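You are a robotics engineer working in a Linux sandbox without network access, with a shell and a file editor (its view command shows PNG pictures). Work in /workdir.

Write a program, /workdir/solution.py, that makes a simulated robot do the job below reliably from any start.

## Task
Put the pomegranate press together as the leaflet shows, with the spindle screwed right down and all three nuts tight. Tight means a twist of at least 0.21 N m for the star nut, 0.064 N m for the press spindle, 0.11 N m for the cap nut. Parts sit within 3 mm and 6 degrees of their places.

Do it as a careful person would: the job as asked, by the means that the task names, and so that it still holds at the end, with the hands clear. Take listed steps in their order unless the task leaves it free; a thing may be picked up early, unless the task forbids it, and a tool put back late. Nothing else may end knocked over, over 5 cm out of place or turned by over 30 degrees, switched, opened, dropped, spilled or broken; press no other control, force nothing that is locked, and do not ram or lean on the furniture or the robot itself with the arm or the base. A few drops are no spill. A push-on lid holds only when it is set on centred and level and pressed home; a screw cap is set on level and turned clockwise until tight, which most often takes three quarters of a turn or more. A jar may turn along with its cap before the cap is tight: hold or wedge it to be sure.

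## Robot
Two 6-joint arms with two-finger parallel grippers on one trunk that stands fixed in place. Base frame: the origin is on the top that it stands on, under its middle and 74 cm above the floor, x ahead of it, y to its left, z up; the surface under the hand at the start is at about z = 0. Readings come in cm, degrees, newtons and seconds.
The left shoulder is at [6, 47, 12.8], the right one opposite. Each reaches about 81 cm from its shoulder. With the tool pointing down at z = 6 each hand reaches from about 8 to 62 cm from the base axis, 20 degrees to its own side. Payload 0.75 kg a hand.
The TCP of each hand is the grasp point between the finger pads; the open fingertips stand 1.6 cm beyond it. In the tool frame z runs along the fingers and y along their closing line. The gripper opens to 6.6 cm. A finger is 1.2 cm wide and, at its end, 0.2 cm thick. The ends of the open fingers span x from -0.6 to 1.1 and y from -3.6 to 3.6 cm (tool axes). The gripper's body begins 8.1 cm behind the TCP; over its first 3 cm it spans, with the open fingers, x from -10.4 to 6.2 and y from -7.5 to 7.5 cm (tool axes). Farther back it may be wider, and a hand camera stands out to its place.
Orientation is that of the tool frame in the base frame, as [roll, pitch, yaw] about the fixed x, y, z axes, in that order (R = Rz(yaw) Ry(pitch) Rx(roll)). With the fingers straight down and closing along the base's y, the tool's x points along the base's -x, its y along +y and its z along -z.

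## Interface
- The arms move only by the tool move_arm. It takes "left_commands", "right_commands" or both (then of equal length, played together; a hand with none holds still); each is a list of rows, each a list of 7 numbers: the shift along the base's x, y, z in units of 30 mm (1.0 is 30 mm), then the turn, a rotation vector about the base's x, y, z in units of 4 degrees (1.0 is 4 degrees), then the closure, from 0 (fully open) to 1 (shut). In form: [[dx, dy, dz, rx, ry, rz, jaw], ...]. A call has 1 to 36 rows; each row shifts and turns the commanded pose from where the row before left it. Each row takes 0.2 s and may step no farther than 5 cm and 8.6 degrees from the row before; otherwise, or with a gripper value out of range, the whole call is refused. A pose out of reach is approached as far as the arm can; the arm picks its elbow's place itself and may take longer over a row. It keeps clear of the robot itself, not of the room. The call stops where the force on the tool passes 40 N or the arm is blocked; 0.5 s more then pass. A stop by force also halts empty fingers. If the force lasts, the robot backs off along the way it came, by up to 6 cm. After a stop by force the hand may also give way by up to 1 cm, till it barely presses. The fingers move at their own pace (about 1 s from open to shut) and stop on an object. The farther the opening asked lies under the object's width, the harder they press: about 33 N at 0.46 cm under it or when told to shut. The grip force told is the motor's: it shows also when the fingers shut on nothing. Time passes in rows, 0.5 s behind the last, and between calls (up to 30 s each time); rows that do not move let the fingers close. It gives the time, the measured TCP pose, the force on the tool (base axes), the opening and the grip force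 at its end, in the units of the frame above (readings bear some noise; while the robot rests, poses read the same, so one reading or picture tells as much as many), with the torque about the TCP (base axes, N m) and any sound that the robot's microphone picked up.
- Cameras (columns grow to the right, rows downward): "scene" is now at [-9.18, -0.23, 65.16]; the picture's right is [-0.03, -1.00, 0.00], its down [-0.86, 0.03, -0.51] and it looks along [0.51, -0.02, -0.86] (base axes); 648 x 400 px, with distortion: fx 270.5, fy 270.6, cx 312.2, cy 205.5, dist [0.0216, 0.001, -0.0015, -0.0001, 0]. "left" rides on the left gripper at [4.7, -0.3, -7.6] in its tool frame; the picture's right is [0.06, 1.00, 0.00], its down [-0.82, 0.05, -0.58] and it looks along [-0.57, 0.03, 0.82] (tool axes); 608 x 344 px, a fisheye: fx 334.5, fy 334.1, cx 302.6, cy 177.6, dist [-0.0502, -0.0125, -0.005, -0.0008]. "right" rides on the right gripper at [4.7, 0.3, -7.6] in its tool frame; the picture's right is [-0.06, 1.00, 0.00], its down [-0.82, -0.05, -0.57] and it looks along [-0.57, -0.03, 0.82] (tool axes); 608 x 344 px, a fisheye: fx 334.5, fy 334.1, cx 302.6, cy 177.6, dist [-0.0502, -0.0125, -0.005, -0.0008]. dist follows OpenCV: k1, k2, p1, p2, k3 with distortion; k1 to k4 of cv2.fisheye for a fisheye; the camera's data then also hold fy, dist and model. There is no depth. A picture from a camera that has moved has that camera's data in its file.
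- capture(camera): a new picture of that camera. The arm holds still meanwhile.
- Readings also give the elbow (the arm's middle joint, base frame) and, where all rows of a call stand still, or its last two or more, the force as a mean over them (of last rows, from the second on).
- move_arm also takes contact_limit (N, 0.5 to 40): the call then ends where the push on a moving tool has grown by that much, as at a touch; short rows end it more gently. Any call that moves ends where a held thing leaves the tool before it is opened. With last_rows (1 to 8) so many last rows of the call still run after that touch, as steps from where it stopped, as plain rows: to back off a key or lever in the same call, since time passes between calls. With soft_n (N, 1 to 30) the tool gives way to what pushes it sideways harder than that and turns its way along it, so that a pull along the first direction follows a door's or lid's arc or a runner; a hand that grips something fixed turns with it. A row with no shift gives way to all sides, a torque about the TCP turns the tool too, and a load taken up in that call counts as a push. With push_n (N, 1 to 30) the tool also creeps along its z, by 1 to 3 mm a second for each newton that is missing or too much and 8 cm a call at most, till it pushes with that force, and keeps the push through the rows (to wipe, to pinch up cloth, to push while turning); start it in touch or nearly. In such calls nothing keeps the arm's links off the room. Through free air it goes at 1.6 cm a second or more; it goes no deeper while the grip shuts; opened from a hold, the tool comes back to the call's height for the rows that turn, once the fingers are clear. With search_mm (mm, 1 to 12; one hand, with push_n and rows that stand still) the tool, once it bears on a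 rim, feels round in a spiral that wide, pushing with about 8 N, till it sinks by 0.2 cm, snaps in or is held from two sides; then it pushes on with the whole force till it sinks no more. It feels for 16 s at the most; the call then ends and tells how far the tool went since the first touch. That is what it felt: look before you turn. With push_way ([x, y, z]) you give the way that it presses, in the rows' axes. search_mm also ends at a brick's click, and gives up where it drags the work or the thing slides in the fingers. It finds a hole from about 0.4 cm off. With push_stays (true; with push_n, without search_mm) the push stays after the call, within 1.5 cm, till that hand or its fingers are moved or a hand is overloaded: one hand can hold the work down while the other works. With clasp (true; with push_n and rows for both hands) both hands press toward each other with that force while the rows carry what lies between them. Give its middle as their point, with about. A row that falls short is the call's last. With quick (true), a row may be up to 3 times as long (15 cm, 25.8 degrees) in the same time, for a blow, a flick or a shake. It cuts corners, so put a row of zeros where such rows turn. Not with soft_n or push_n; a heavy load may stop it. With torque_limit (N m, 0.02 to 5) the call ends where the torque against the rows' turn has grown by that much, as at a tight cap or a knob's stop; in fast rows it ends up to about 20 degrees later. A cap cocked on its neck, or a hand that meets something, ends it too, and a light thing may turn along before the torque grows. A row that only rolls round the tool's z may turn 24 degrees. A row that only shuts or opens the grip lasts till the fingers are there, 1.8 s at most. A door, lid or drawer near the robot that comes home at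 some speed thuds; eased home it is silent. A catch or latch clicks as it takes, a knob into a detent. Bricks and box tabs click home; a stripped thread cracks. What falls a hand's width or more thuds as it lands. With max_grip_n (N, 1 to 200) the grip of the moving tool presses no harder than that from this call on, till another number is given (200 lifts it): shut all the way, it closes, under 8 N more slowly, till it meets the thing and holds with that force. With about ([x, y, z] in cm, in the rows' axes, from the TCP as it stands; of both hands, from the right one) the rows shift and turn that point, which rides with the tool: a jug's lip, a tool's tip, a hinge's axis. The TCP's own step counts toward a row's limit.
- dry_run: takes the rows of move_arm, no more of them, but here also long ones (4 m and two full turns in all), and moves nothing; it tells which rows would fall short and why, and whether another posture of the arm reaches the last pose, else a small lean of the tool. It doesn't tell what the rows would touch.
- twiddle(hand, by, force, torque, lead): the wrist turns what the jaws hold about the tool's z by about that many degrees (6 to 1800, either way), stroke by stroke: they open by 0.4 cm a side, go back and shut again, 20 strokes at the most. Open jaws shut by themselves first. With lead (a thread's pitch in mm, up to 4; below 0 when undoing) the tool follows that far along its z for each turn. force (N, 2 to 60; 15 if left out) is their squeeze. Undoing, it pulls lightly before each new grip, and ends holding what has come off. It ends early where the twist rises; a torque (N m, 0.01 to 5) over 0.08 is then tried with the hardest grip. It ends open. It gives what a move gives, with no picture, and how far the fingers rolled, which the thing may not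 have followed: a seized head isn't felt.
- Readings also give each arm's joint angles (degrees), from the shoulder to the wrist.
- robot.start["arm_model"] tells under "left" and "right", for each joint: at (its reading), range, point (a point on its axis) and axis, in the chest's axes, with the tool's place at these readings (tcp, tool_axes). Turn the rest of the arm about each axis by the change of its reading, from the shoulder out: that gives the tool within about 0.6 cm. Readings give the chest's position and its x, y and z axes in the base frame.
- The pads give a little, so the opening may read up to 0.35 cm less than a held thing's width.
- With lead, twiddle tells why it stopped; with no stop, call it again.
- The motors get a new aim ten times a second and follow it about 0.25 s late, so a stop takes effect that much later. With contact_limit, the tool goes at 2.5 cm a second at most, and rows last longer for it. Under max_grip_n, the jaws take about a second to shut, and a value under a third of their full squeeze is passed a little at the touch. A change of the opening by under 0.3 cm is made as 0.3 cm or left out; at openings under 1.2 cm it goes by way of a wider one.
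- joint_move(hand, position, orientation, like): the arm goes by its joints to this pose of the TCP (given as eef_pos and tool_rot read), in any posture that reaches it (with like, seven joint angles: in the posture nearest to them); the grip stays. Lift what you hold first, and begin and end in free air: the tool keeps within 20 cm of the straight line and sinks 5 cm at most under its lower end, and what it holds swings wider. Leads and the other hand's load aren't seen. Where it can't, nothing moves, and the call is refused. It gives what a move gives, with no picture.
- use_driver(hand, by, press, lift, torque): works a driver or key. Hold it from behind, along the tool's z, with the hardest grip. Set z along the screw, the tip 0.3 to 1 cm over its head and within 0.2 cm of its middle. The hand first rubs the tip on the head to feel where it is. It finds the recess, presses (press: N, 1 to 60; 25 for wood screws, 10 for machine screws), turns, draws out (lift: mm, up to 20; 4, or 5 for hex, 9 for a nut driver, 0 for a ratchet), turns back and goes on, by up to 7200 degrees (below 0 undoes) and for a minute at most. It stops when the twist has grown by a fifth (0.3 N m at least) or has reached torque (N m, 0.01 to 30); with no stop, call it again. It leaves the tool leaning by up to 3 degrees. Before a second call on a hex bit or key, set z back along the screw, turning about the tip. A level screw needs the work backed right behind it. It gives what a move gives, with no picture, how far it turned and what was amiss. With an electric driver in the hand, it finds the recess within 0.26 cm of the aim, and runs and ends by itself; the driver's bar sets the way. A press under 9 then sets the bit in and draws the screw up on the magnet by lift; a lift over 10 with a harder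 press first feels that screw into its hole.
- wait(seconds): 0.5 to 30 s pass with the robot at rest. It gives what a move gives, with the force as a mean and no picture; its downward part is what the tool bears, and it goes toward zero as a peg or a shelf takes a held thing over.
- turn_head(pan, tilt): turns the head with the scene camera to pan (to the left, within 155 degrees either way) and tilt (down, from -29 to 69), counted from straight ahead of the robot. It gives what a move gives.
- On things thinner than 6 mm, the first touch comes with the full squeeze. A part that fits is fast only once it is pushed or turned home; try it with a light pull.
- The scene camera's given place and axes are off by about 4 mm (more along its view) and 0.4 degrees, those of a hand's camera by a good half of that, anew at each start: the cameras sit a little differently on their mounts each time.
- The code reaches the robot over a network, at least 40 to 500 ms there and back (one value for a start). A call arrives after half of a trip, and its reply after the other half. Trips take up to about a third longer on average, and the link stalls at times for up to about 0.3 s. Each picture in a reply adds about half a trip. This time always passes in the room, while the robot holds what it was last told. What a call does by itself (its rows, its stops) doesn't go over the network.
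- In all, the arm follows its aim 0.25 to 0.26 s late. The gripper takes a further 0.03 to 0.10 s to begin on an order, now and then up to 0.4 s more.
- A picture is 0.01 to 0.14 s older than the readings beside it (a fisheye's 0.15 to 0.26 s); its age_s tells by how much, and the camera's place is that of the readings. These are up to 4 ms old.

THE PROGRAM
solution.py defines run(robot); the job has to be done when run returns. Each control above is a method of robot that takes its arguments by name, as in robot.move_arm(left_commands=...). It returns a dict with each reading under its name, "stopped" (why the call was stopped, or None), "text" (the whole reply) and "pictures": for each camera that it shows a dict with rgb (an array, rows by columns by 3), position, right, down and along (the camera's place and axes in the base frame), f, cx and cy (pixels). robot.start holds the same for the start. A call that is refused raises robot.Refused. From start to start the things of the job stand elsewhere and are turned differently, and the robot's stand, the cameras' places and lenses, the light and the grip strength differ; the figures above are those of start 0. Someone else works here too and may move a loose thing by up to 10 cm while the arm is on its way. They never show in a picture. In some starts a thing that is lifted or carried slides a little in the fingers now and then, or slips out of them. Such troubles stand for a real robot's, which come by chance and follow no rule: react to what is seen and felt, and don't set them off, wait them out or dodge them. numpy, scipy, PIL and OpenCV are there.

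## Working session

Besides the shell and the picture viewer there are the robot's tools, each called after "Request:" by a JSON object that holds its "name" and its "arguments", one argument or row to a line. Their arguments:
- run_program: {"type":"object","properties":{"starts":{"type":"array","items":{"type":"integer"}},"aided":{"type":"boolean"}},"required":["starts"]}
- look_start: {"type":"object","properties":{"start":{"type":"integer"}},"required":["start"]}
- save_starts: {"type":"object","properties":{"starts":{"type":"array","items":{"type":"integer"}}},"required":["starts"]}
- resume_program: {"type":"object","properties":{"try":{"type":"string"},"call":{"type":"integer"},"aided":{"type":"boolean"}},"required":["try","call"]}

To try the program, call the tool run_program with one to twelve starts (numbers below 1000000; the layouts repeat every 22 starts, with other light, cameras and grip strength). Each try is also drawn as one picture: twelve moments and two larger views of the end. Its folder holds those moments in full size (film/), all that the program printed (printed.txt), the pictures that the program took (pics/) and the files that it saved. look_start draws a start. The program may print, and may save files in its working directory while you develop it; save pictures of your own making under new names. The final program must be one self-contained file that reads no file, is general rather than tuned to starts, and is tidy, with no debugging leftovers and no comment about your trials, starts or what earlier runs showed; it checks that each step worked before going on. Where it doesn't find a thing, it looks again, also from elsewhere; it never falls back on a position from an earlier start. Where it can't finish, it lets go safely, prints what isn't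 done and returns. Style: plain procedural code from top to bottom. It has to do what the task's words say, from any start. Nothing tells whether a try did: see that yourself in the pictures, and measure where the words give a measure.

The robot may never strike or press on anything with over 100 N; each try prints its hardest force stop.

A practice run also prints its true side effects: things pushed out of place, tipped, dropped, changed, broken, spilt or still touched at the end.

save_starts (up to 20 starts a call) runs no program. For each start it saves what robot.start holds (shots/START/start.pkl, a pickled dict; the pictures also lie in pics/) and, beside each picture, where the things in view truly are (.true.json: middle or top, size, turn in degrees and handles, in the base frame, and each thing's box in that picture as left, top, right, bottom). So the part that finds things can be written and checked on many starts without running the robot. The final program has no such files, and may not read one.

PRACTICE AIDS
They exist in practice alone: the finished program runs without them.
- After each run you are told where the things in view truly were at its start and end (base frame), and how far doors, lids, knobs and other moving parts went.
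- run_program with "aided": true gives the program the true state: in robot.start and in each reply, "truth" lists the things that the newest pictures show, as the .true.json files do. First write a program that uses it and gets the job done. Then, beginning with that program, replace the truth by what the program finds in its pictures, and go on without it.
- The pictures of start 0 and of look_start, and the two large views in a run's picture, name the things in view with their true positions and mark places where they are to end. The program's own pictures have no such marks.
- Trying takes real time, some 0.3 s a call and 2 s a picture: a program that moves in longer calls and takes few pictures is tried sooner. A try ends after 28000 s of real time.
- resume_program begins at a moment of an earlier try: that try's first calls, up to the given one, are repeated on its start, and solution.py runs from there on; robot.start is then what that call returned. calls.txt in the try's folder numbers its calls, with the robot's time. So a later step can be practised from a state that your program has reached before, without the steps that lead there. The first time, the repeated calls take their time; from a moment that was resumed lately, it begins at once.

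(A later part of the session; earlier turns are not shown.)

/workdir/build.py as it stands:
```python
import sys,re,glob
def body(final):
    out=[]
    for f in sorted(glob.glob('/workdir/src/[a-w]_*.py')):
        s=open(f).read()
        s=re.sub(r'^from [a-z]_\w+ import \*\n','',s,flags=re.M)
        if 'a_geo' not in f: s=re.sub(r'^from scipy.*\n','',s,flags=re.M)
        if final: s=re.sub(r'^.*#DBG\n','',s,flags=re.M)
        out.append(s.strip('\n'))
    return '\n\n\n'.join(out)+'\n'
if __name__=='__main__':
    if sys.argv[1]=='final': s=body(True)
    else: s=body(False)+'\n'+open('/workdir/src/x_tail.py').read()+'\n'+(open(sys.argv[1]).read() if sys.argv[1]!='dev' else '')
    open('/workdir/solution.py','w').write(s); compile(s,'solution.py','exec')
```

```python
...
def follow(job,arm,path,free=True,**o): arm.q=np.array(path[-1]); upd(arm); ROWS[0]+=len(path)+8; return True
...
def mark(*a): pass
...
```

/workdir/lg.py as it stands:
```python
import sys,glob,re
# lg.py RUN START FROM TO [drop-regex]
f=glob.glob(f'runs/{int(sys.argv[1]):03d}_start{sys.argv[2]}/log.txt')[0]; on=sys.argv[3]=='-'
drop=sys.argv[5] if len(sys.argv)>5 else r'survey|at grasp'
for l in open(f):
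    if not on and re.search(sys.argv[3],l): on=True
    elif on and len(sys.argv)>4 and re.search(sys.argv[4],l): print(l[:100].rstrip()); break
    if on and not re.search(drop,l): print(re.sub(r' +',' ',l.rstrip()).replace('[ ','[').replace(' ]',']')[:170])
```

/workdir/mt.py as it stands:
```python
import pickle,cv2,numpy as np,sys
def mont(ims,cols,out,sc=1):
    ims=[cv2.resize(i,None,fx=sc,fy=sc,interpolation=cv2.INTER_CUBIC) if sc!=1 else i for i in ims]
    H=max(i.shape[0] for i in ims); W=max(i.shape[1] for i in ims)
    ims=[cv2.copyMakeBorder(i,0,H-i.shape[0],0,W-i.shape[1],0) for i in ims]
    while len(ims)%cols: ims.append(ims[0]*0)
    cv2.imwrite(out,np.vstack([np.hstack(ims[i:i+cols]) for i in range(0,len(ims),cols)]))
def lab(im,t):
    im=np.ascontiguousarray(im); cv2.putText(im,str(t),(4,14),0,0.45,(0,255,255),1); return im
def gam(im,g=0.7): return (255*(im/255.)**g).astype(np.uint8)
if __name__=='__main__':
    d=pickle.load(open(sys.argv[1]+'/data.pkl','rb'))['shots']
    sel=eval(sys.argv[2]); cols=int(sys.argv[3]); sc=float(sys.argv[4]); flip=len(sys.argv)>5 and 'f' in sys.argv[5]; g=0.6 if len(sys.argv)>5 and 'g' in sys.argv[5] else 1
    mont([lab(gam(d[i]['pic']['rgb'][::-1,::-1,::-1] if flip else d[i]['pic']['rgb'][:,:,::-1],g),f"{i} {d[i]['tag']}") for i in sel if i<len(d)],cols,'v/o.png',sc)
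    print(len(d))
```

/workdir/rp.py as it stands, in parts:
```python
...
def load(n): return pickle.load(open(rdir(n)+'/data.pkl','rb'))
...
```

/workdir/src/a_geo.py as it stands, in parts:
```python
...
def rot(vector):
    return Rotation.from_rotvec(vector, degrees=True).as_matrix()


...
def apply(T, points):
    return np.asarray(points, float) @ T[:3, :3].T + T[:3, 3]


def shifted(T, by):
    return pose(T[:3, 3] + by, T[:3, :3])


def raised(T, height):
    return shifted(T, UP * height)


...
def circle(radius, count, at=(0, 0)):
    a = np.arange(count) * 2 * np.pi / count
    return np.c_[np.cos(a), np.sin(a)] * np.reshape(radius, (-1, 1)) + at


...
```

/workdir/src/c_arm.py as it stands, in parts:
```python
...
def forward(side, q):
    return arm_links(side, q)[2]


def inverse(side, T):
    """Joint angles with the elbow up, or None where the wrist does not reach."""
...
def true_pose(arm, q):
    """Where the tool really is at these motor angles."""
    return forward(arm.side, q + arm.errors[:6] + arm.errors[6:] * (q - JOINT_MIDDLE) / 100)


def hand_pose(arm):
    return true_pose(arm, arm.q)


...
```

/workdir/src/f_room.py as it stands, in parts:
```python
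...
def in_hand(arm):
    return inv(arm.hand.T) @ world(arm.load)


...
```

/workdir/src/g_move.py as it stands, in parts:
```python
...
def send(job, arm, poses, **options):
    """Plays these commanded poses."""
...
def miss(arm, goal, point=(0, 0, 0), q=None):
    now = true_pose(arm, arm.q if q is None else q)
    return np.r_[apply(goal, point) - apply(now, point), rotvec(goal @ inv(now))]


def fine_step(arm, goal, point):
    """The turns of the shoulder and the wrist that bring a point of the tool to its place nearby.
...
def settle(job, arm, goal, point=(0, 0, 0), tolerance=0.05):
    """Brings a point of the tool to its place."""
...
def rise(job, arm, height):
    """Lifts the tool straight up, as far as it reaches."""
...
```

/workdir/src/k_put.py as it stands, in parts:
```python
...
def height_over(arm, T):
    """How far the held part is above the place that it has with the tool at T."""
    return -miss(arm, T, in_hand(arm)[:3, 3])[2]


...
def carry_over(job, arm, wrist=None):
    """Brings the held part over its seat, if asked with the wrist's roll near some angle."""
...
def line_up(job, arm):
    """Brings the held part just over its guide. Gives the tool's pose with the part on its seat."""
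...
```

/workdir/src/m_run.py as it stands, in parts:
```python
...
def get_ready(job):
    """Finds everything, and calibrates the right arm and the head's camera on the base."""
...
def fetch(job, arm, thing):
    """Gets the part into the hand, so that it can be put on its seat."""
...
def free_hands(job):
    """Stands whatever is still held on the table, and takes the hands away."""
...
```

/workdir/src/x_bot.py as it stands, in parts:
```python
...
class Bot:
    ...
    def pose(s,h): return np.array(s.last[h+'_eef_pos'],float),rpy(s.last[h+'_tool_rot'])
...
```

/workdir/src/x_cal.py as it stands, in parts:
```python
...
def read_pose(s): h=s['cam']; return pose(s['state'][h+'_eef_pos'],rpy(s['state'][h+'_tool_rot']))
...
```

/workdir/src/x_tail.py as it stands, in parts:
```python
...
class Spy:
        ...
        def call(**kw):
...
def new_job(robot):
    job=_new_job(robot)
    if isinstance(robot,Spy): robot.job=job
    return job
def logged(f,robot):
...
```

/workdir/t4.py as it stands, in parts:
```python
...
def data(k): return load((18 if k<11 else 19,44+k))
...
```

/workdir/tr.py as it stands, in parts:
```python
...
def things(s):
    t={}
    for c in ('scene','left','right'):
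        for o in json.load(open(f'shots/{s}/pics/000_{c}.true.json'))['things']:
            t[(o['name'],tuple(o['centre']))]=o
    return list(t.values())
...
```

View /workdir/start0/pics/000_scene.png

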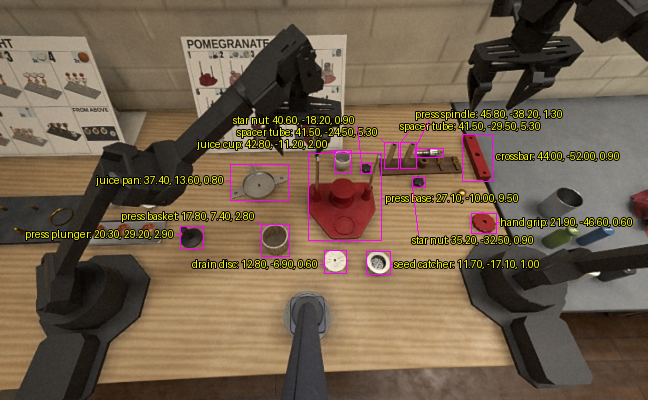

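```bash
cd /workdir; cat > e7.py <<'EOF'
def feel(job, arm, goal, drop):
    point = in_hand(arm)[:3, 3]
    step = fine_step(arm, goal, point)
    lags=[]; fz=[]
    for q in np.linspace(arm.q, arm.q + step, int(drop / 0.15) + 2)[1:]:
        send(job, arm, [forward(arm.side, q - arm.sag + np.sign(step) * arm.play)])
        lags.append(apply(hand_pose(arm), point)[2] - apply(true_pose(arm, q), point)[2]); fz.append(job.reply[arm.side+'_force'][2])
        if lags[-1] > min(lags) + 0.3: return False,lags,fz
    return True,lags,fz
def exp(robot):
    job=new_job(robot); get_ready(job); mark(job,'ready'); arm=job.arms['right']
    for name in ('washer 1','star 1','tube 2'):
        thing=job.things[name]; fetch(job,arm,thing); carry_over(job,arm); mark(job,name)
        T=line_up(job,arm); point=in_hand(arm)[:3,3]
        for o in [(0,0)]+list(circle(0.18,6))+list(circle(0.36,6)):
            G=shifted(T,(*o,0)); top=raised(G,thing.depth+0.35)
            follow(job,arm,[arm.q+fine_step(arm,raised(hand_pose(arm),miss(arm,top,point)[2]+.1),point),arm.q+fine_step(arm,top,point)])
            m0=miss(arm,top,point)[:3]; n=len(robot.log)
            settle(job,arm,top,point); m1=miss(arm,top,point)[:3]; n=len(robot.log)-n
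            ok,lags,fz=feel(job,arm,raised(G,thing.depth-0.55),0.9)
            print(np.array(o),m0,n,m1,ok,'h',round(height_over(arm,T)-thing.depth,2),miss(arm,G,point)[:2],np.array(lags),np.array(fz).round(0))
        rise(job,arm,2.5); line_up(job,arm); rise(job,arm,1)
        free_hands(job)
def run(robot): logged(exp,robot)
EOF
python build.py e7.py
```

```text
(no output)
```

Request:
{"name": "run_program", "arguments": {
  "starts": [132],
  "aided": true
}}

```text
start 132: the program ran to its end; ended at 896 s after 550 calls; force stops 0; side effects: none; picture: runs/028_start132/film.png
truly, at the start (base frame, cm): press base middle [27.1, -10.0, 9.5], turned -90.0 degrees; juice cup middle [42.8, -11.2, 2.0], turned 121.0 degrees; seed catcher middle [11.7, -17.1, 1.0], turned 45.0 degrees; juice pan middle [37.4, 13.6, 0.8], turned 110.0 degrees; drain disc middle [12.8, -6.9, 0.6], turned -10.0 degrees; press basket middle [17.8, 7.4, 2.8], turned 115.0 degrees; press plunger middle [20.3, 29.2, 2.9], turned 85.0 degrees; spacer tube middle [41.5, -24.5, 5.3], turned -90.0 degrees; spacer tube middle [41.5, -29.5, 5.3], turned -90.0 degrees; crossbar middle [44.0, -52.0, 0.9], turned -2.0 degrees; washer middle [41.5, -40.3, 1.7], turned -90.0 degrees; washer middle [41.5, -44.9, 1.7], turned -90.0 degrees; hand grip middle [21.9, -46.6, 0.6], turned -102.0 degrees; star nut middle [40.6, -18.2, 0.9], turned 133.0 degrees; star nut middle [35.2, -32.5, 0.9], turned 90.0 degrees; press spindle middle [45.8, -38.2, 1.3], turned 1.0 degrees
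truly, at the end (base frame, cm): press base middle [27.1, -10.0, 9.5], turned -90.0 degrees; juice cup middle [42.8, -11.2, 2.0], turned 121.0 degrees; seed catcher middle [11.7, -17.1, 1.0], turned 45.0 degrees; juice pan middle [37.4, 13.6, 0.8], turned 110.0 degrees; drain disc middle [12.8, -6.9, 0.6], turned -10.0 degrees; press basket middle [17.8, 7.4, 2.8], turned 115.0 degrees; press plunger middle [20.3, 29.2, 2.9], turned 85.0 degrees; spacer tube middle [41.5, -24.5, 5.3], turned -90.0 degrees; spacer tube middle [15.4, -13.2, 4.5], turned -148.0 degrees; crossbar middle [44.0, -52.0, 0.9], turned -2.0 degrees; washer middle [35.2, -56.1, 0.1], turned -108.0 degrees; hand grip middle [21.9, -46.6, 0.6], turned -102.0 degrees; star nut middle [32.5, -24.8, 0.9], turned -180.0 degrees; star nut middle [35.2, -32.5, 0.9], turned 90.0 degrees; press spindle middle [45.8, -38.2, 1.3], turned 1.0 degrees; cap nut middle [31.1, -43.6, 0.9], turned 41.0 degrees
['== tube 2 call 390 shot 31 t=661.3'] []
```

```bash
cd /workdir; sed -n '/== washer 1/,$p' runs/028_start132/log.txt | cut -c1-200
```

```text
== washer 1 call 52 shot 16 t=140.0
  line up 0.36 0.38 [ 0.59 -0.    1.34 -0.   -0.02  0.  ]
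  est-true (mid) [ 0.06 -0.   -0.15] tilt 0.2 1.0 yaw 
[0 0] [-0.08  0.04 -0.04] 4 [ 0.01 -0.06 -0.01] False h -0.13 [-0.05 -0.03] [0.14 0.25 0.   0.1  0.18 0.28 0.4 ] [-1.  3. -5. -2.  8. -0.  6.]
[0.18 0.  ] [-0.1  -0.08  0.16] 4 [ 0.02  0.03 -0.03] False h -0.12 [-0.01  0.06] [0.13 0.21 0.05 0.18 0.27 0.29 0.42] [ 0. -1. -4.  4.  3. -2.  2.]
[0.09 0.16] [-0.08 -0.01  0.32] 4 [-0.   -0.02 -0.18] False h -0.14 [0.03 0.08] [0.17 0.25 0.01 0.16 0.28 0.25 0.39] [-0.  4. -3. -1.  3. -2.  7.]
[-0.09  0.16] [ 0.03 -0.01  0.01] 0 [ 0.03 -0.01  0.01] True h -0.17 [0.07 0.08] [0.14 0.25 0.27 0.34 0.39 0.25 0.37] [-2.  1.  3. -0.  4. -4. -0.]
[-0.18  0.  ] [-0.02  0.03 -0.01] 5 [-0.02  0.01 -0.05] True h -0.5 [ 0.03 -0.12] [0.05 0.13 0.14 0.26 0.28 0.3  0.03] [-4.  3. -3.  1.  0.  4. -4.]
[-0.09 -0.16] [ 0.07 -0.24  0.57] 6 [ 0.02  0.03 -0.1 ] False h -0.13 [-0.08 -0.03] [ 0.13  0.17 -0.02  0.11  0.12  0.27  0.41] [-0. -1. -3.  2.  9. -1.  4.]
[ 0.09 -0.16] [-0.02 -0.04  0.44] 5 [ 0.02 -0.    0.16] False h -0.15 [-0.02  0.  ] [ 0.1   0.   -0.02  0.08  0.18  0.29] [ 1.  3. -0.  3.  8. -2.]
[0.36 0.  ] [ 0.03 -0.04  0.48] 1 [-0.    0.03 -0.02] False h -0.12 [0.14 0.07] [0.13 0.18 0.08 0.22 0.35 0.3  0.42] [ 4.  2.  2. -2. -0. -5. -0.]
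[0.18 0.31] [-0.02  0.02  0.37] 6 [-0.   -0.02  0.12] False h -0.1 [0.01 0.08] [0.06 0.   0.01 0.1  0.21 0.33] [ 2.  3. -5. -2. -1.  2.]
[-0.18  0.31] [ 0.01 -0.06  0.43] 5 [ 0.03  0.   -0.06] False h -0.24 [-0.02  0.08] [ 0.11  0.24  0.23 -0.03  0.11  0.24  0.3 ] [-3. -2.  0. -5.  0.  5. 12.]
[-0.36  0.  ] [-0.05 -0.06  0.5 ] 3 [-0.05  0.01  0.  ] False h 0.12 [0.07 0.02] [0.13 0.05 0.17 0.29 0.41] [ 2.  2.  2. -2.  1.]
[-0.18 -0.31] [ 0.11 -0.08  0.06] 1 [ 0.   -0.04  0.03] False h 0.31 [0.05 0.03] [0.14 0.23 0.36 0.48] [-3. 10.  7.  1.]
[ 0.18 -0.31] [-0.01  0.07 -0.  ] 2 [-0.01  0.02 -0.08] False h 0.38 [0.05 0.02] [0.09 0.23 0.37 0.5 ] [-2. -1. -1.  3.]
  line up 0.38 0.4 [ 0.57 -0.02  1.29 -0.01 -0.07  0.02]
  est-true (mid) [-0.04 -0.04 -0.1 ] tilt 0.0 2.0 yaw 
  grasp 2.48
  !! 209 move_arm None ['heard: thud']
  look 0.47 0.57 [ 0.04 -0.    0.06] 8
  look 0.47 0.78 [-0.01  0.02  0.05] 0
  look 0.44 0.8 [-0.01 -0.01 -0.03] 0
  at grasp [-0.06 -0.26  0.17] [-0.22 -0.1  -0.16 -0.11  0.34 -0.02]
  gap 3.01 16.4
== star 1 call 221 shot 23 t=391.2
  line up 0.5 0.41 [0.2 0.  0.9 0.  0.  0. ]
  est-true (mid) [0.11 0.03 0.09] tilt 0.2 1.0 yaw 
[0 0] [0.02 0.07 0.15] 2 [0.02 0.03 0.03] True h -0.44 [0.15 0.12] [0.08 0.19 0.06 0.16 0.27 0.36 0.11] [-1.  1. -3. -1.  5.  7. -2.]
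[0.18 0.  ] [0.29 0.11 0.67] 6 [-0.   -0.01  0.22] False h 0.06 [0.06 0.13] [0.05 0.14 0.24 0.34 0.41] [ 8. -1.  1. 12. 10.]
[0.09 0.16] [0.06 0.17 0.3 ] 4 [ 0.    0.03 -0.01] False h -0.11 [0.18 0.2 ] [-0.16 -0.04  0.02  0.13  0.17] [-2.  1.  6.  1.  1.]
[-0.09  0.16] [0.04 0.08 0.28] 7 [0.05 0.07 0.2 ] True h -0.45 [0.06 0.18] [-0.13 -0.16 -0.08  0.    0.   -0.01  0.09] [ 8. -4. -1.  2.  2.  2.  5.]
[-0.18  0.  ] [-0.04  0.03  0.79] 3 [ 0.01 -0.01 -0.07] False h -0.07 [0.04 0.11] [0.13 0.25 0.15 0.26 0.37 0.34 0.48] [-1.  3.  2.  3.  2. -4. -0.]
[-0.09 -0.16] [-0.01 -0.09  0.38] 7 [-0.02 -0.07  0.37] True h -0.46 [ 0.07 -0.08] [0.07 0.12 0.12 0.14 0.12 0.01 0.08] [ 5.  6. -2. -2. -2. -3. -3.]
[ 0.09 -0.16] [ 0.21 -0.09  0.67] 2 [0.02 0.   0.05] False h 0.22 [-0.01  0.15] [0.06 0.17 0.29 0.4 ] [ 3. -3.  2.  0.]
[0.36 0.  ] [-0.02  0.05  0.05] 1 [-0.    0.03 -0.03] False h 0.41 [0.02 0.08] [0.15 0.29 0.42 0.56] [-2. -2. -3. -0.]
[0.18 0.31] [ 0.01  0.05 -0.37] 5 [-0.01 -0.05  0.13] False h 0.09 [-0.03 -0.02] [-0.01  0.09  0.2   0.3 ] [ 8.  5. -2. -2.]
[-0.18  0.31] [-0.02  0.01  0.25] 2 [0.01 0.01 0.01] False h 0.07 [0.05 0.1 ] [0.12 0.1  0.2  0.24 0.36 0.49] [-2.  3. -3. -4.  6. -2.]
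[-0.36  0.  ] [0.06 0.   0.1 ] 1 [ 0.   -0.02  0.06] False h 0.14 [0.02 0.16] [0.02 0.1  0.17 0.33] [ 4. -1.  4. -5.]
[-0.18 -0.31] [ 0.03  0.09 -0.08] 5 [ 0.03  0.02 -0.16] False h 0.08 [-0.    0.04] [0.13 0.26 0.02 0.17 0.32] [-2.  0. -4.  3.  9.]
[ 0.18 -0.31] [-0.02 -0.03  0.06] 0 [-0.02 -0.03  0.06] False h 0.09 [-0.01  0.06] [0.08 0.17 0.33 0.33 0.4 ] [ 4. -4.  2.  3. -3.]
  line up 0.53 0.39 [ 0.12 -0.    0.89 -0.18  0.07  4.91]
  est-true (mid) [0.05 0.09 0.03] tilt 0.2 0.0 yaw 
  grasp 2.83
  look 0.5 0.9 [ 0.24  0.04 -0.05] 0
  look 0.42 0.9 [-0.02  0.02  0.04] 0
  look 0.42 0.9 [ 0.03  0.03 -0.04] 0
  at grasp [ 0.   -0.21  0.07] [-0.22 -0.03 -0.05 -0.01  0.16 -0.19]
  gap 1.54 28.3
== tube 2 call 390 shot 31 t=661.3
  line up 0.3 0.46 [ 0.3  -0.01  0.49  0.35  0.03 -0.01]
  est-true (mid) [0.09 0.08 0.03] tilt 0.1 0.0 yaw 
[0 0] [ 0.    0.07 -0.02] 3 [-0.01  0.05 -0.03] True h -0.37 [ 0.21 -0.02] [0.12 0.07 0.2  0.11 0.23 0.32 0.16] [-2. -3.  1. -4.  0.  2. -1.]
[0.18 0.  ] [-0.03  0.11  0.17] 1 [-0.01  0.01 -0.11] False h -0.03 [0.16 0.14] [0.14 0.25 0.19 0.33 0.22 0.37 0.51] [-0.  2. -3. -0. -1.  4.  1.]
[0.09 0.16] [0.03 0.   0.11] 0 [0.03 0.   0.11] False h -0.14 [0.14 0.19] [0.09 0.17 0.14 0.23 0.33 0.38 0.4 ] [ 2.  1. -2.  1.  1.  2.  0.]
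[-0.09  0.16] [-0.    0.    0.17] 3 [-0.    0.02 -0.04] False h 0.19 [0.14 0.1 ] [0.13 0.26 0.38 0.34 0.46] [-2. -0. -0. -1.  4.]
[-0.18  0.  ] [0.03 0.02 0.19] 4 [ 0.03 -0.02 -0.08] False h -0.0 [0.02 0.18] [0.13 0.25 0.14 0.21 0.26 0.39 0.54] [-1.  1. -0.  2.  0.  6.  3.]
[-0.09 -0.16] [-0.03 -0.05  0.41] 4 [ 0.04 -0.01 -0.14] False h -0.01 [-0.04  0.15] [0.04 0.15 0.21 0.08 0.23 0.38] [-3.  0.  1. -2.  6.  7.]
[ 0.09 -0.16] [-0.05 -0.06  0.36] 2 [0.02 0.02 0.04] False h 0.2 [0.07 0.2 ] [0.12 0.16 0.28 0.4  0.5 ] [-0.  0. -2. -1.  1.]
[0.36 0.  ] [0.03 0.04 0.19] 2 [ 0.01 -0.   -0.11] False h -0.03 [-0.03 -0.04] [-0.06  0.02 -0.06  0.08  0.22  0.36] [-1. -2. -3. -1.  1.  1.]
[0.18 0.31] [-0.15 -0.14  0.35] 5 [-0.05 -0.02 -0.11] False h -0.04 [ 0.02 -0.09] [-0.09 -0.08 -0.03  0.07  0.21] [-4. -0. -2.  1.  3.]
[-0.18  0.31] [-0.03 -0.04  0.35] 3 [ 0.01 -0.02 -0.09] True h -0.46 [0.05 0.15] [0.13 0.05 0.14 0.21 0.1  0.24 0.08] [-1. -3. -2. -0. -3.  1. -5.]
[-0.36  0.  ] [ 0.01 -0.01  0.32] 3 [-0.01 -0.03 -0.11] False h -0.01 [0.01 0.09] [0.15 0.28 0.18 0.31 0.24 0.38 0.53] [-2.  0. -4. -3. -4.  2.  8.]
[-0.18 -0.31] [-0.04 -0.06  0.21] 4 [ 0.02 -0.03 -0.18] False h -0.01 [ 0.06 -0.12] [ 0.04 -0.13  0.02  0.15  0.22] [-2. -3. -2.  0. -0.]
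[ 0.18 -0.31] [-0.05 -0.15  0.31] 6 [ 0.03 -0.05 -0.05] False h -0.02 [0.08 0.06] [0.13 0.09 0.22 0.13 0.24 0.38 0.51] [-1. -3. -1. -3.  4.  0.  2.]
  line up 0.32 0.49 [ 0.29 -0.01  0.5   0.09 -0.31 -0.02]
  est-true (mid) [ 0.03 -0.   -0.02] tilt 0.2 1.0 yaw 
```

```bash
cd /workdir; cat rp.py | head -40; cat > z13.py <<'EOF'
from rp import *
import pickle
L=pickle.load(open('runs/028_start132/data.pkl','rb'))['log']
# rebuild commanded pose from last joint_move
aim=None; out=[]
for i,(n,kw,r) in enumerate(L):
    if n=='joint_move' and kw['hand']=='right': aim=pose(kw['position'],Rotation.from_euler('xyz',kw['orientation'],degrees=True).as_matrix())
    if n=='move_arm' and 'right_commands' in kw and aim is not None:
        for row in kw['right_commands']: aim=pose(aim[:3,3]+np.array(row[:3])*3,rot(np.array(row[3:6])*4)@aim[:3,:3])
        q=inverse('right',read_pose(r,'right')); qa=inverse('right',aim); out.append((i+1,len(kw['right_commands']),qa,q))
prev=None
for i,n,qa,q in out:
    if 396<=i<=445: print(i,n,'cmd step',qa-prev[0],'moved',q-prev[1],'q-aim',q-qa)
    prev=qa,q
EOF
python z13.py
```

```text
import sys,pickle,glob
exec(open('/workdir/build.py').read().split("if __name__")[0])
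exec(body(False)); exec(open('/workdir/src/x_tail.py').read())
def rdir(n): return glob.glob(f'/workdir/runs/{n:03d}_*' if isinstance(n,int) else f'/workdir/runs/{n[0]:03d}_start{n[1]}')[0]
def load(n): return pickle.load(open(rdir(n)+'/data.pkl','rb'))
def state(n,name): return thaw(open(rdir(n)+f'/state_{name}.pkl','rb').read())
def shot(n,i):
    "job (as it was when the picture was taken), view and record of a recorded picture"
    s=pickle.load(open(rdir(n)+f'/shots/{i:03d}.pkl','rb')); p=s['pic']; p['rgb']=cv2.imdecode(p['rgb'],1); job=thaw(s['job'])
    job.robot=Record(capture=lambda camera:{'pictures':{camera:p}},truth=s['truth'],known=truth_things(s['truth']))
    v=make_view(p,frame(shifted(camera_pose(p),job.head_shift))) if s['cam']=='scene' else hand_view(job,job.arms[s['cam']])
    return job,v,s
from mt import mont
def over(view,bodies,solids=(),sc=1.5,crop=False,tag=''):
    im=cv2.resize((255*(view.rgb[:,:,::-1]/255.)**.75).astype(np.uint8),None,fx=sc,fy=sc,interpolation=cv2.INTER_CUBIC); P=[]
    for b in bodies:
        e=visible_edges(view,b,list(bodies)+list(solids))
        if not len(e.index): continue
        find_edges(e,2); w=edge_errors(e,1.0)[2]; P.append((e.pixels+.5)*sc-.5)
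        for p,ww in zip(P[-1],w): cv2.circle(im,tuple(np.round(p*16).astype(int)),16,(0,255,0) if ww>.15 else (255,0,255),-1,cv2.LINE_AA,4)
    if crop and P:
        P=np.vstack(P); a=np.maximum(P.min(0)-25,0).astype(int); b=(P.max(0)+25).astype(int); im=im[a[1]:b[1],a[0]:b[0]]
    im=im[::-1,::-1].copy() if view.lens.fisheye else im
    cv2.putText(im,str(tag),(4,16),0,.6,(0,255,255),1); return im
def dimfit(sights,P,Sg,reaches=(4,3,2,2,1.5)):
    "bodies with .make(P) are rebuilt; frames with sigma are free"
    keys=list(Sg); P0=dict(P); free=[]
    for view,bodies,_ in sights:
        for f in chain(view.camera)+[g for b in bodies for g in chain(b)]:
            if f.sigma.any() and not any(f is g for g in free): free.append(f)
    allb={id(b):b for _,bs,os_ in sights for b in bs+os_ if hasattr(b,'make')}
    sigma=np.r_[np.maximum(np.concatenate([f.sigma for f in free]),1e-5),[Sg[k] for k in keys]]
    for reach in reaches:
      for tol in reach*np.array([.6,.4]):
        made={}
        for b in allb.values():
            if b.make not in made: made[b.make]=[b.make(P)]+[b.make({**P,k:P[k]+.01}) for k in keys]
            b.shape=made[b.make][0]
        H=np.diag(sigma**-2.); pull=H@np.r_[np.concatenate([as_six(inv(f.prior)@f.T) for f in free]),[P[k]-P0[k] for k in keys]]
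        for view,bodies,others in sights:
396 5 cmd step [ 0.   -0.03  0.04  0.01 -0.03 -0.02] moved [ 0.02 -0.02  0.01  0.    0.01  0.02] q-aim [ 0.03  1.24  0.33 -0.09 -0.08  0.25]
397 6 cmd step [ 0.02 -0.01  0.01 -0.02 -0.02 -0.01] moved [-0.06  0.02 -0.04  0.04  0.17 -0.45] q-aim [-0.05  1.26  0.28 -0.02  0.11 -0.19]
398 5 cmd step [-0.06  0.   -0.04  0.08  0.04 -0.02] moved [-0.03  0.02 -0.02  0.   -0.    0.28] q-aim [-0.02  1.28  0.3  -0.1   0.07  0.11]
399 5 cmd step [-0.03  0.02 -0.02  0.04  0.01  0.09] moved [-0.   -0.06  0.06  0.04 -0.09  0.01] q-aim [ 0.01  1.2   0.38 -0.1  -0.04  0.03]
400 5 cmd step [-0.   -0.06  0.06  0.01 -0.01  0.01] moved [0. 0. 0. 0. 0. 0.] q-aim [ 0.01  1.26  0.32 -0.11 -0.02  0.02]
401 1 cmd step [-0.    1.05 -0.    0.09  0.24 -0.14] moved [ 0.02 -0.02  0.05  0.19  0.05  0.05] q-aim [ 0.03  0.19  0.38 -0.02 -0.21  0.21]
402 1 cmd step [ 0.    0.19  0.    0.01  0.03 -0.02] moved [ 0.03  0.32 -0.07 -0.02  0.28  0.02] q-aim [ 0.06  0.31  0.31 -0.05  0.04  0.25]
403 1 cmd step [ 0.    0.19 -0.    0.01  0.03 -0.02] moved [-0.01  0.01 -0.02 -0.    0.   -0.01] q-aim [ 0.05  0.13  0.29 -0.07  0.01  0.26]
404 1 cmd step [-0.    0.19  0.    0.01  0.03 -0.02] moved [0.05 0.25 0.11 0.02 0.09 0.04] q-aim [ 0.1   0.19  0.39 -0.06  0.06  0.32]
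405 1 cmd step [ 0.    0.19  0.    0.01  0.03 -0.02] moved [-0.03  0.03 -0.01  0.09  0.03 -0.01] q-aim [0.08 0.02 0.38 0.02 0.06 0.33]
406 1 cmd step [-0.    0.19  0.    0.01  0.03 -0.02] moved [ 0.    0.09 -0.04 -0.   -0.05  0.  ] q-aim [ 0.08 -0.08  0.34  0.01 -0.02  0.35]
407 1 cmd step [ 0.    0.19 -0.    0.01  0.03 -0.02] moved [ 0.04  0.43 -0.    0.02  0.01  0.02] q-aim [ 0.12  0.16  0.33  0.01 -0.04  0.39]
408 6 cmd step [ 0.11 -2.19  0.01 -0.6  -0.73  0.16] moved [-0.08 -0.8  -0.03 -0.73 -0.48 -0.08] q-aim [-0.07  1.54  0.29 -0.12  0.21  0.15]
409 5 cmd step [-0.08 -0.14 -0.03  0.12  0.01 -0.07] moved [-0.02 -0.44  0.01  0.2  -0.24 -0.27] q-aim [-0.01  1.25  0.34 -0.04 -0.04 -0.05]
410 1 cmd step [-0.02  0.91  0.01  0.16  0.22  0.06] moved [-0.01  0.    0.    0.14  0.17  0.02] q-aim [-0.    0.34  0.33 -0.06 -0.09 -0.09]
411 1 cmd step [0.   0.21 0.   0.   0.05 0.01] moved [ 0.01  0.04  0.01 -0.04  0.04  0.  ] q-aim [ 0.01  0.17  0.34 -0.1  -0.09 -0.1 ]
412 1 cmd step [ 0.    0.21 -0.    0.    0.05  0.01] moved [ 0.02  0.32 -0.01 -0.03  0.23  0.01] q-aim [ 0.03  0.28  0.32 -0.13  0.09 -0.1 ]
413 1 cmd step [-0.    0.21  0.    0.    0.05  0.01] moved [-0.01  0.01 -0.02 -0.    0.   -0.01] q-aim [ 0.02  0.08  0.3  -0.14  0.05 -0.12]
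414 1 cmd step [0.   0.21 0.   0.   0.05 0.01] moved [-0.01  0.26  0.15  0.02  0.03  0.08] q-aim [ 0.01  0.13  0.46 -0.13  0.04 -0.05]
415 1 cmd step [0.   0.21 0.   0.   0.05 0.01] moved [0. 0. 0. 0. 0. 0.] q-aim [ 0.01 -0.09  0.46 -0.13 -0.01 -0.06]
416 1 cmd step [0.   0.21 0.   0.   0.05 0.01] moved [ 0.03  0.11 -0.15 -0.04  0.13  0.02] q-aim [ 0.04 -0.19  0.31 -0.18  0.07 -0.05]
417 6 cmd step [ 0.03 -2.07 -0.01  0.16 -0.61 -0.04] moved [-0.02 -0.44  0.05  0.37 -0.65 -0.03] q-aim [-0.01  1.45  0.37  0.04  0.03 -0.05]
418 1 cmd step [-0.02  0.96  0.05 -0.08  0.27  0.06] moved [ 0.02 -0.01  0.05 -0.04  0.04  0.31] q-aim [ 0.03  0.48  0.37  0.08 -0.21  0.21]
419 1 cmd step [ 0.    0.16 -0.   -0.01  0.03  0.01] moved [ 0.01  0.04  0.01 -0.04  0.05  0.  ] q-aim [ 0.04  0.35  0.38  0.04 -0.19  0.2 ]
420 1 cmd step [-0.    0.16 -0.   -0.01  0.03  0.01] moved [-0.02  0.23 -0.02 -0.01  0.55 -0.03] q-aim [0.03 0.42 0.36 0.03 0.33 0.17]
421 1 cmd step [ 0.    0.16  0.   -0.01  0.03  0.01] moved [ 0.01 -0.    0.04 -0.05 -0.17 -0.  ] q-aim [ 0.04  0.25  0.4  -0.01  0.14  0.16]
422 1 cmd step [ 0.    0.16  0.   -0.01  0.03  0.01] moved [-0.01  0.01  0.03 -0.   -0.04 -0.01] q-aim [ 0.03  0.1   0.43 -0.    0.07  0.14]
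423 1 cmd step [ 0.    0.16  0.   -0.01  0.03  0.01] moved [ 0.01  0.04  0.06 -0.05 -0.23 -0.01] q-aim [ 0.03 -0.03  0.48 -0.05 -0.19  0.12]
424 1 cmd step [ 0.    0.16 -0.   -0.01  0.03  0.01] moved [ 0.03  0.16 -0.03  0.06  0.22  0.03] q-aim [ 0.06 -0.03  0.46  0.02  0.01  0.14]
425 6 cmd step [ 0.05 -2.16  0.13  0.36 -0.39 -0.03] moved [-0.11 -0.43 -0.07  0.47 -0.28  0.  ] q-aim [-0.1   1.7   0.25  0.12  0.12  0.18]
426 5 cmd step [ 0.44 -0.1  -0.1  -0.63  0.09  0.32] moved [ 0.46 -0.46  0.17 -0.7  -0.15  0.23] q-aim [-0.08  1.34  0.52  0.06 -0.11  0.1 ]
427 5 cmd step [-0.08 -0.09  0.2   0.07 -0.2   0.05] moved [-0.02  0.01 -0.05  0.    0.04 -0.02] q-aim [-0.02  1.44  0.28 -0.01  0.13  0.03]
428 5 cmd step [-0.02  0.12 -0.05  0.08  0.03 -0.02] moved [ 0.01 -0.03  0.1   0.04 -0.16  0.01] q-aim [ 0.01  1.3   0.42 -0.05 -0.06  0.06]
429 1 cmd step [ 0.01  0.8   0.1   0.11  0.18 -0.13] moved [ 0.01  0.02 -0.03 -0.04  0.1   0.01] q-aim [ 0.01  0.51  0.3  -0.21 -0.15  0.2 ]
430 1 cmd step [ 0.    0.2   0.    0.    0.04 -0.02] moved [-0.03  0.01 -0.01  0.19  0.08  0.01] q-aim [-0.01  0.32  0.29 -0.02 -0.11  0.23]
431 1 cmd step [ 0.    0.2   0.    0.    0.04 -0.02] moved [-0.01 -0.02  0.07 -0.   -0.05 -0.01] q-aim [-0.02  0.1   0.36 -0.03 -0.19  0.23]
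432 1 cmd step [ 0.    0.2   0.    0.    0.04 -0.02] moved [-0.05  0.37 -0.14  0.07  0.36 -0.04] q-aim [-0.07  0.27  0.21  0.04  0.13  0.21]
433 1 cmd step [-0.    0.2   0.    0.    0.04 -0.02] moved [ 0.   -0.    0.02 -0.   -0.02 -0.  ] q-aim [-0.07  0.07  0.24  0.04  0.07  0.23]
434 6 cmd step [-0.07 -1.53 -0.08 -0.1   0.02  0.03] moved [-0.07 -0.    0.06 -0.04  0.03  0.02] q-aim [-0.07  1.59  0.39  0.1   0.08  0.22]
435 5 cmd step [-0.07 -0.19  0.06  0.1  -0.06 -0.07] moved [ 0.   -0.54  0.   -0.16 -0.08 -0.01] q-aim [ 0.    1.24  0.32 -0.17  0.07  0.28]
436 5 cmd step [ 0.    0.15  0.   -0.02 -0.01 -0.02] moved [ 0.01 -0.01  0.01 -0.    0.01 -0.29] q-aim [ 0.01  1.09  0.33 -0.15  0.08  0.01]
437 5 cmd step [ 0.01  0.15  0.01 -0.   -0.01 -0.06] moved [-0.02  0.01  0.07  0.19  0.    0.02] q-aim [-0.02  0.95  0.39  0.04  0.1   0.1 ]
438 5 cmd step [-0.02  0.09  0.07  0.05 -0.08  0.02] moved [-0.    0.08 -0.01  0.04 -0.16  0.  ] q-aim [0.   0.93 0.32 0.03 0.01 0.08]
439 1 cmd step [-0.    0.85 -0.01 -0.12  0.25  0.16] moved [-0.04 -0.    0.02 -0.23 -0.01  0.01] q-aim [-0.04  0.08  0.34 -0.08 -0.25 -0.06]
440 1 cmd step [-0.    0.21 -0.   -0.01  0.05  0.01] moved [ 0.06  0.07 -0.05 -0.07  0.38  0.05] q-aim [ 0.02 -0.06  0.3  -0.14  0.09 -0.02]
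441 1 cmd step [ 0.    0.21  0.   -0.01  0.05  0.01] moved [-0.06  0.34  0.05  0.06 -0.03 -0.06] q-aim [-0.04  0.07  0.35 -0.07  0.01 -0.09]
442 1 cmd step [ 0.    0.21  0.   -0.01  0.05  0.01] moved [ 0.04  0.01  0.12 -0.04 -0.04  0.03] q-aim [ 0.   -0.12  0.47 -0.1  -0.08 -0.07]
443 1 cmd step [ 0.    0.21  0.   -0.01  0.05  0.01] moved [ 0.01  0.08  0.05 -0.04 -0.04 -0.  ] q-aim [ 0.01 -0.25  0.52 -0.14 -0.16 -0.08]
444 1 cmd step [ 0.    0.21 -0.   -0.01  0.05  0.01] moved [ 0.   -0.    0.02 -0.   -0.02 -0.  ] q-aim [ 0.01 -0.46  0.54 -0.13 -0.23 -0.08]
445 1 cmd step [ 0.    0.21  0.   -0.01  0.05  0.01] moved [-0.12  0.08 -0.12  0.19  0.12  0.12] q-aim [-0.11 -0.58  0.42  0.07 -0.15  0.03]
```

```bash
cd /workdir; cat > q8.py <<'EOF'
import re,glob,collections,sys
S=collections.defaultdict(list)
for f in sorted(glob.glob('runs/027_start*/log.txt')):
    blocks=re.split(r'== (.*?) call.*\n',open(f).read())
    for txt,name in zip(blocks[0::2],blocks[1::2]):
        k=name.split()[0]; seq=[]
        for l in txt.split('\n'):
            m=re.match(r'\s+down (\S+) (\S+) (\S+)',l)
            if 'line up' in l: seq.append('|')
            if m: seq.append(tuple(map(float,m.groups())))
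        s=''; 
        for i,e in enumerate(seq):
            if e=='|': s+='|'; continue
            h,r,got=e
            if seq[i-1]=='|': s+=f'{got-h:.2f}'
            elif r>0.2: s+=('a' if h==[x for x in seq if x!='|'][0][0] else 'b' if r and abs(h-[x for x in seq if x!='|'][0][0])<1.7 else 'c')
        if s: S[k].append(s)
for k,v in S.items(): print(k,' '.join(v))
EOF
python q8.py
```

```text
catcher |-0.10 |0.02 |0.09 |0.00 |-0.12 |-0.05 |0.02b |0.10 |0.15
cup |0.42 |0.35 |0.33 |0.28 |0.29 |0.44 |0.27 |0.28 |0.40
pan |0.46a|0.53aa |0.15|0.02 |0.12 |-0.05 |0.05 |0.01 |0.35a|0.67aa|0.83aaa|0.65abccccc|0.67a|0.64a|0.66a |0.22bb
disc |-0.04 |0.03 |-0.15 |-0.12 |-0.09 |0.14 |0.01 |-0.11
basket |-0.14 |-0.07 |-0.23 |-0.06 |-0.03 |-0.15 |-0.16 |0.11
plunger |-0.10 |-0.13 |0.38abc |-0.04 |-0.43 |-0.06 |0.22 |0.13
tube |-0.03 |0.56a |0.05ccc |-0.11 |-0.31 |0.04 |-0.41 |-0.01 |0.15 |-0.04 |-0.20 |0.15 |0.12cccccc |0.16 |0.52acccccccccc |0.14cccc
bar |-0.11 |-0.06 |0.04bb |0.63aabbb |0.16 |0.71aabbb |0.36a|-0.25 |0.00
washer |0.01 |-0.04 |-0.02||0.34a |0.19 |0.08 |-0.14 |-0.18 |0.03 |-0.14 |0.14 |0.55a |0.04
star |0.25 |0.29 |0.16 |0.29 |0.23 |0.19 |0.19 |0.25 |0.67aa |0.74aa |0.24 |0.63a
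spindle |-0.05 |-0.15 |0.74aaa |-0.18 |-0.07
grip |0.12 |-0.01 |-0.05c |0.31 |0.12
cap |0.28 |0.30 |0.23 |0.34a |0.66a
```

```bash
cd /workdir; cat tk.py fm.py; python tk.py 027 114 base,cup,catcher,pan 85 140 | cut -c1-220; python lg.py 027 114 '== cup' '== pan' | cut -c1-150 | head -40
```

```text
import sys,pickle,glob
import numpy as np
# python tk.py RUN START name[,name] : true track of things through a run
d=glob.glob(f'/workdir/runs/{sys.argv[1]}_start{sys.argv[2]}')[0]; last={}; seen={}
lo,hi=(int(a) for a in sys.argv[4:6]) if len(sys.argv)>5 else (0,999)
for f in sorted(glob.glob(d+'/shots/*.pkl')):
    i=int(f[-7:-4])
    if not lo<=i<=hi: continue
    s=pickle.load(open(f,'rb'))
    for n in sys.argv[3].split(','):
        c=[(o['centre'],o['yaw'],o['tilt']) for o in s['truth'] or [] if n in o['name']]
        if c:
            if n not in last or len(c)!=len(last[n]) or any(np.abs(np.subtract(a[0],b[0])).max()>.25 or abs(a[2]-b[2])>3 for a,b in zip(c,last[n])): print(i,'call',s['call'],n,c,'(before:',seen.get(n),')'); last[n]=c
            seen[n]=i
import sys,cv2,glob
from mt import mont
a=sys.argv[1].split(',');run=glob.glob(f'runs/{int(a[0]):03d}_start'+(a[1] if len(a)>1 else '*'))[0]; sel=eval(sys.argv[2]); cols=int(sys.argv[3]) if len(sys.argv)>3 else 2; sc=float(sys.argv[4]) if len(sys.argv)>4 else .75
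ims=[cv2.imread(f'{run}/fits/{i:03d}.jpg') for i in sel]; ims=[i for i in ims if i is not None]
mont([cv2.resize(i,None,fx=sc,fy=sc,interpolation=cv2.INTER_AREA) for i in ims],cols,'v/o.png')
85 call 378 base [([32.6, -15.2, 9.5], -92.0, 0)] (before: None )
85 call 378 cup [([27.6, -15.0, 3.4], -106.0, 0)] (before: None )
85 call 378 catcher [([29.9, -10.5, 2.4], -125.0, 0)] (before: None )
85 call 378 pan [([34.4, -15.3, 7.0], -93.0, 0)] (before: None )
== cup call 71 shot 20 t=167.3
 grasp 2.38
 look 0.55 0.97 [0.16 0.53 -0.03] 0
 look 0.38 0.96 [0.03 -0. -0.01] 0
 look 0.34 0.87 [0.01 0.01 0.] 0
 gap 5.32 11.8
 line up 0.37 0.43 [0.33 -0.01 0.7 0. 0.15 0.02]
 est-true (mid) [0.13 -0.05 0.01] tilt 0.1 0.0 yaw
 down 1.05 0.13 1.14 [0.05 -0.] [1.1, 1.1, 1.1]
 down -0.3 0 -0.08 [0.03 -0.01] [1.5, 1.8, 7.9]
 est-true (mid) [0.1 0. -0.03] tilt 0.4 0.0 yaw
 centred [0.05 0.02 0.03 0.32 0.05 -0.07] [-0.02 0.01]
 seated 0.51@0.07 0.41@0.08 0.31@0.22 [-0.04 -0.14] | true [-0.02 -8.5 3.7] tilt 0 yaw -37 base [36. -15.3 -92.]
== catcher call 99 shot 27 t=222.7
 grasp -9
 calibrated left [1.94 0.94 1.15 1.36 0.69] [0.06 -0.29 -0.05 -3.28 3.32 2.72 0.17 0.51 -0.19 0.05 -0.42 0.03]
 handover left 1.69 (0.24, array([11.5, 9.]))
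 look 0.54 0.79 [0.03 0.03 -0.12] 0
 look 0.45 0.92 [-0.05 0.06 0.05] 0
 look 0.43 0.87 [0.05 -0.05 0.01] 0
 gap 0.25 25.0
 look 0.45 0.59 [1.44 0.33 0.11] 1
 look 0.46 0.84 [0.06 -0.08 0.11] 0
 look 0.39 0.56 [0.02 0.02 -0.03] 0
 gap 0.31 25.1
 line up 0.27 0.43 [0.35 0.05 1.13 -0.44 -0.44 2.71]
 est-true (mid) [0.03 0.06 0.14] tilt 0.3 1.0 yaw -0.0
 down 12.1 0.13 12.25 [0.01 0.09] [0.4, -0.6, -2.2]
 level 0.29 0.25 [-0.07 0.1 -0.06 5.28 3.55 0.55]
 line up 0.31 0.43 [0.41 0.06 1.18 -1.04 -6.85 2.87]
 est-true (mid) [0.03 0. -0.01] tilt 0.2 1.0 yaw 0.0
 down 12.1 0.13 12.12 [0.1 -0.04] [0.6, 0.6, -0.1]
 level 0.27 0.26 [0. 0. 0. -0. -0. 0.]
 down 11.4 0 11.01 [0.07 -0.04] [5.6, 6.8, 0.5]
 down 10.5 0.16 10.49 [0.07 -0.03] [0.0, -0.4, -0.1]
 down 8.9 0 8.72 [-0.02 -0.1] [3.6, 6.8, -0.4]
 down 7.3 0 7.39 [0.03 0.02] [3.4, 3.9, -0.2]
 down 5.7 0 5.83 [0.01 -0.05] [0.1, 0.4, 1.1]
 down 4.1 0 4.24 [0.03 -0.07] [0.7, 1.5, 1.1]
 down 2.5 0 2.54 [0.04 -0.03] [0.0, 0.2, 0.3]
```

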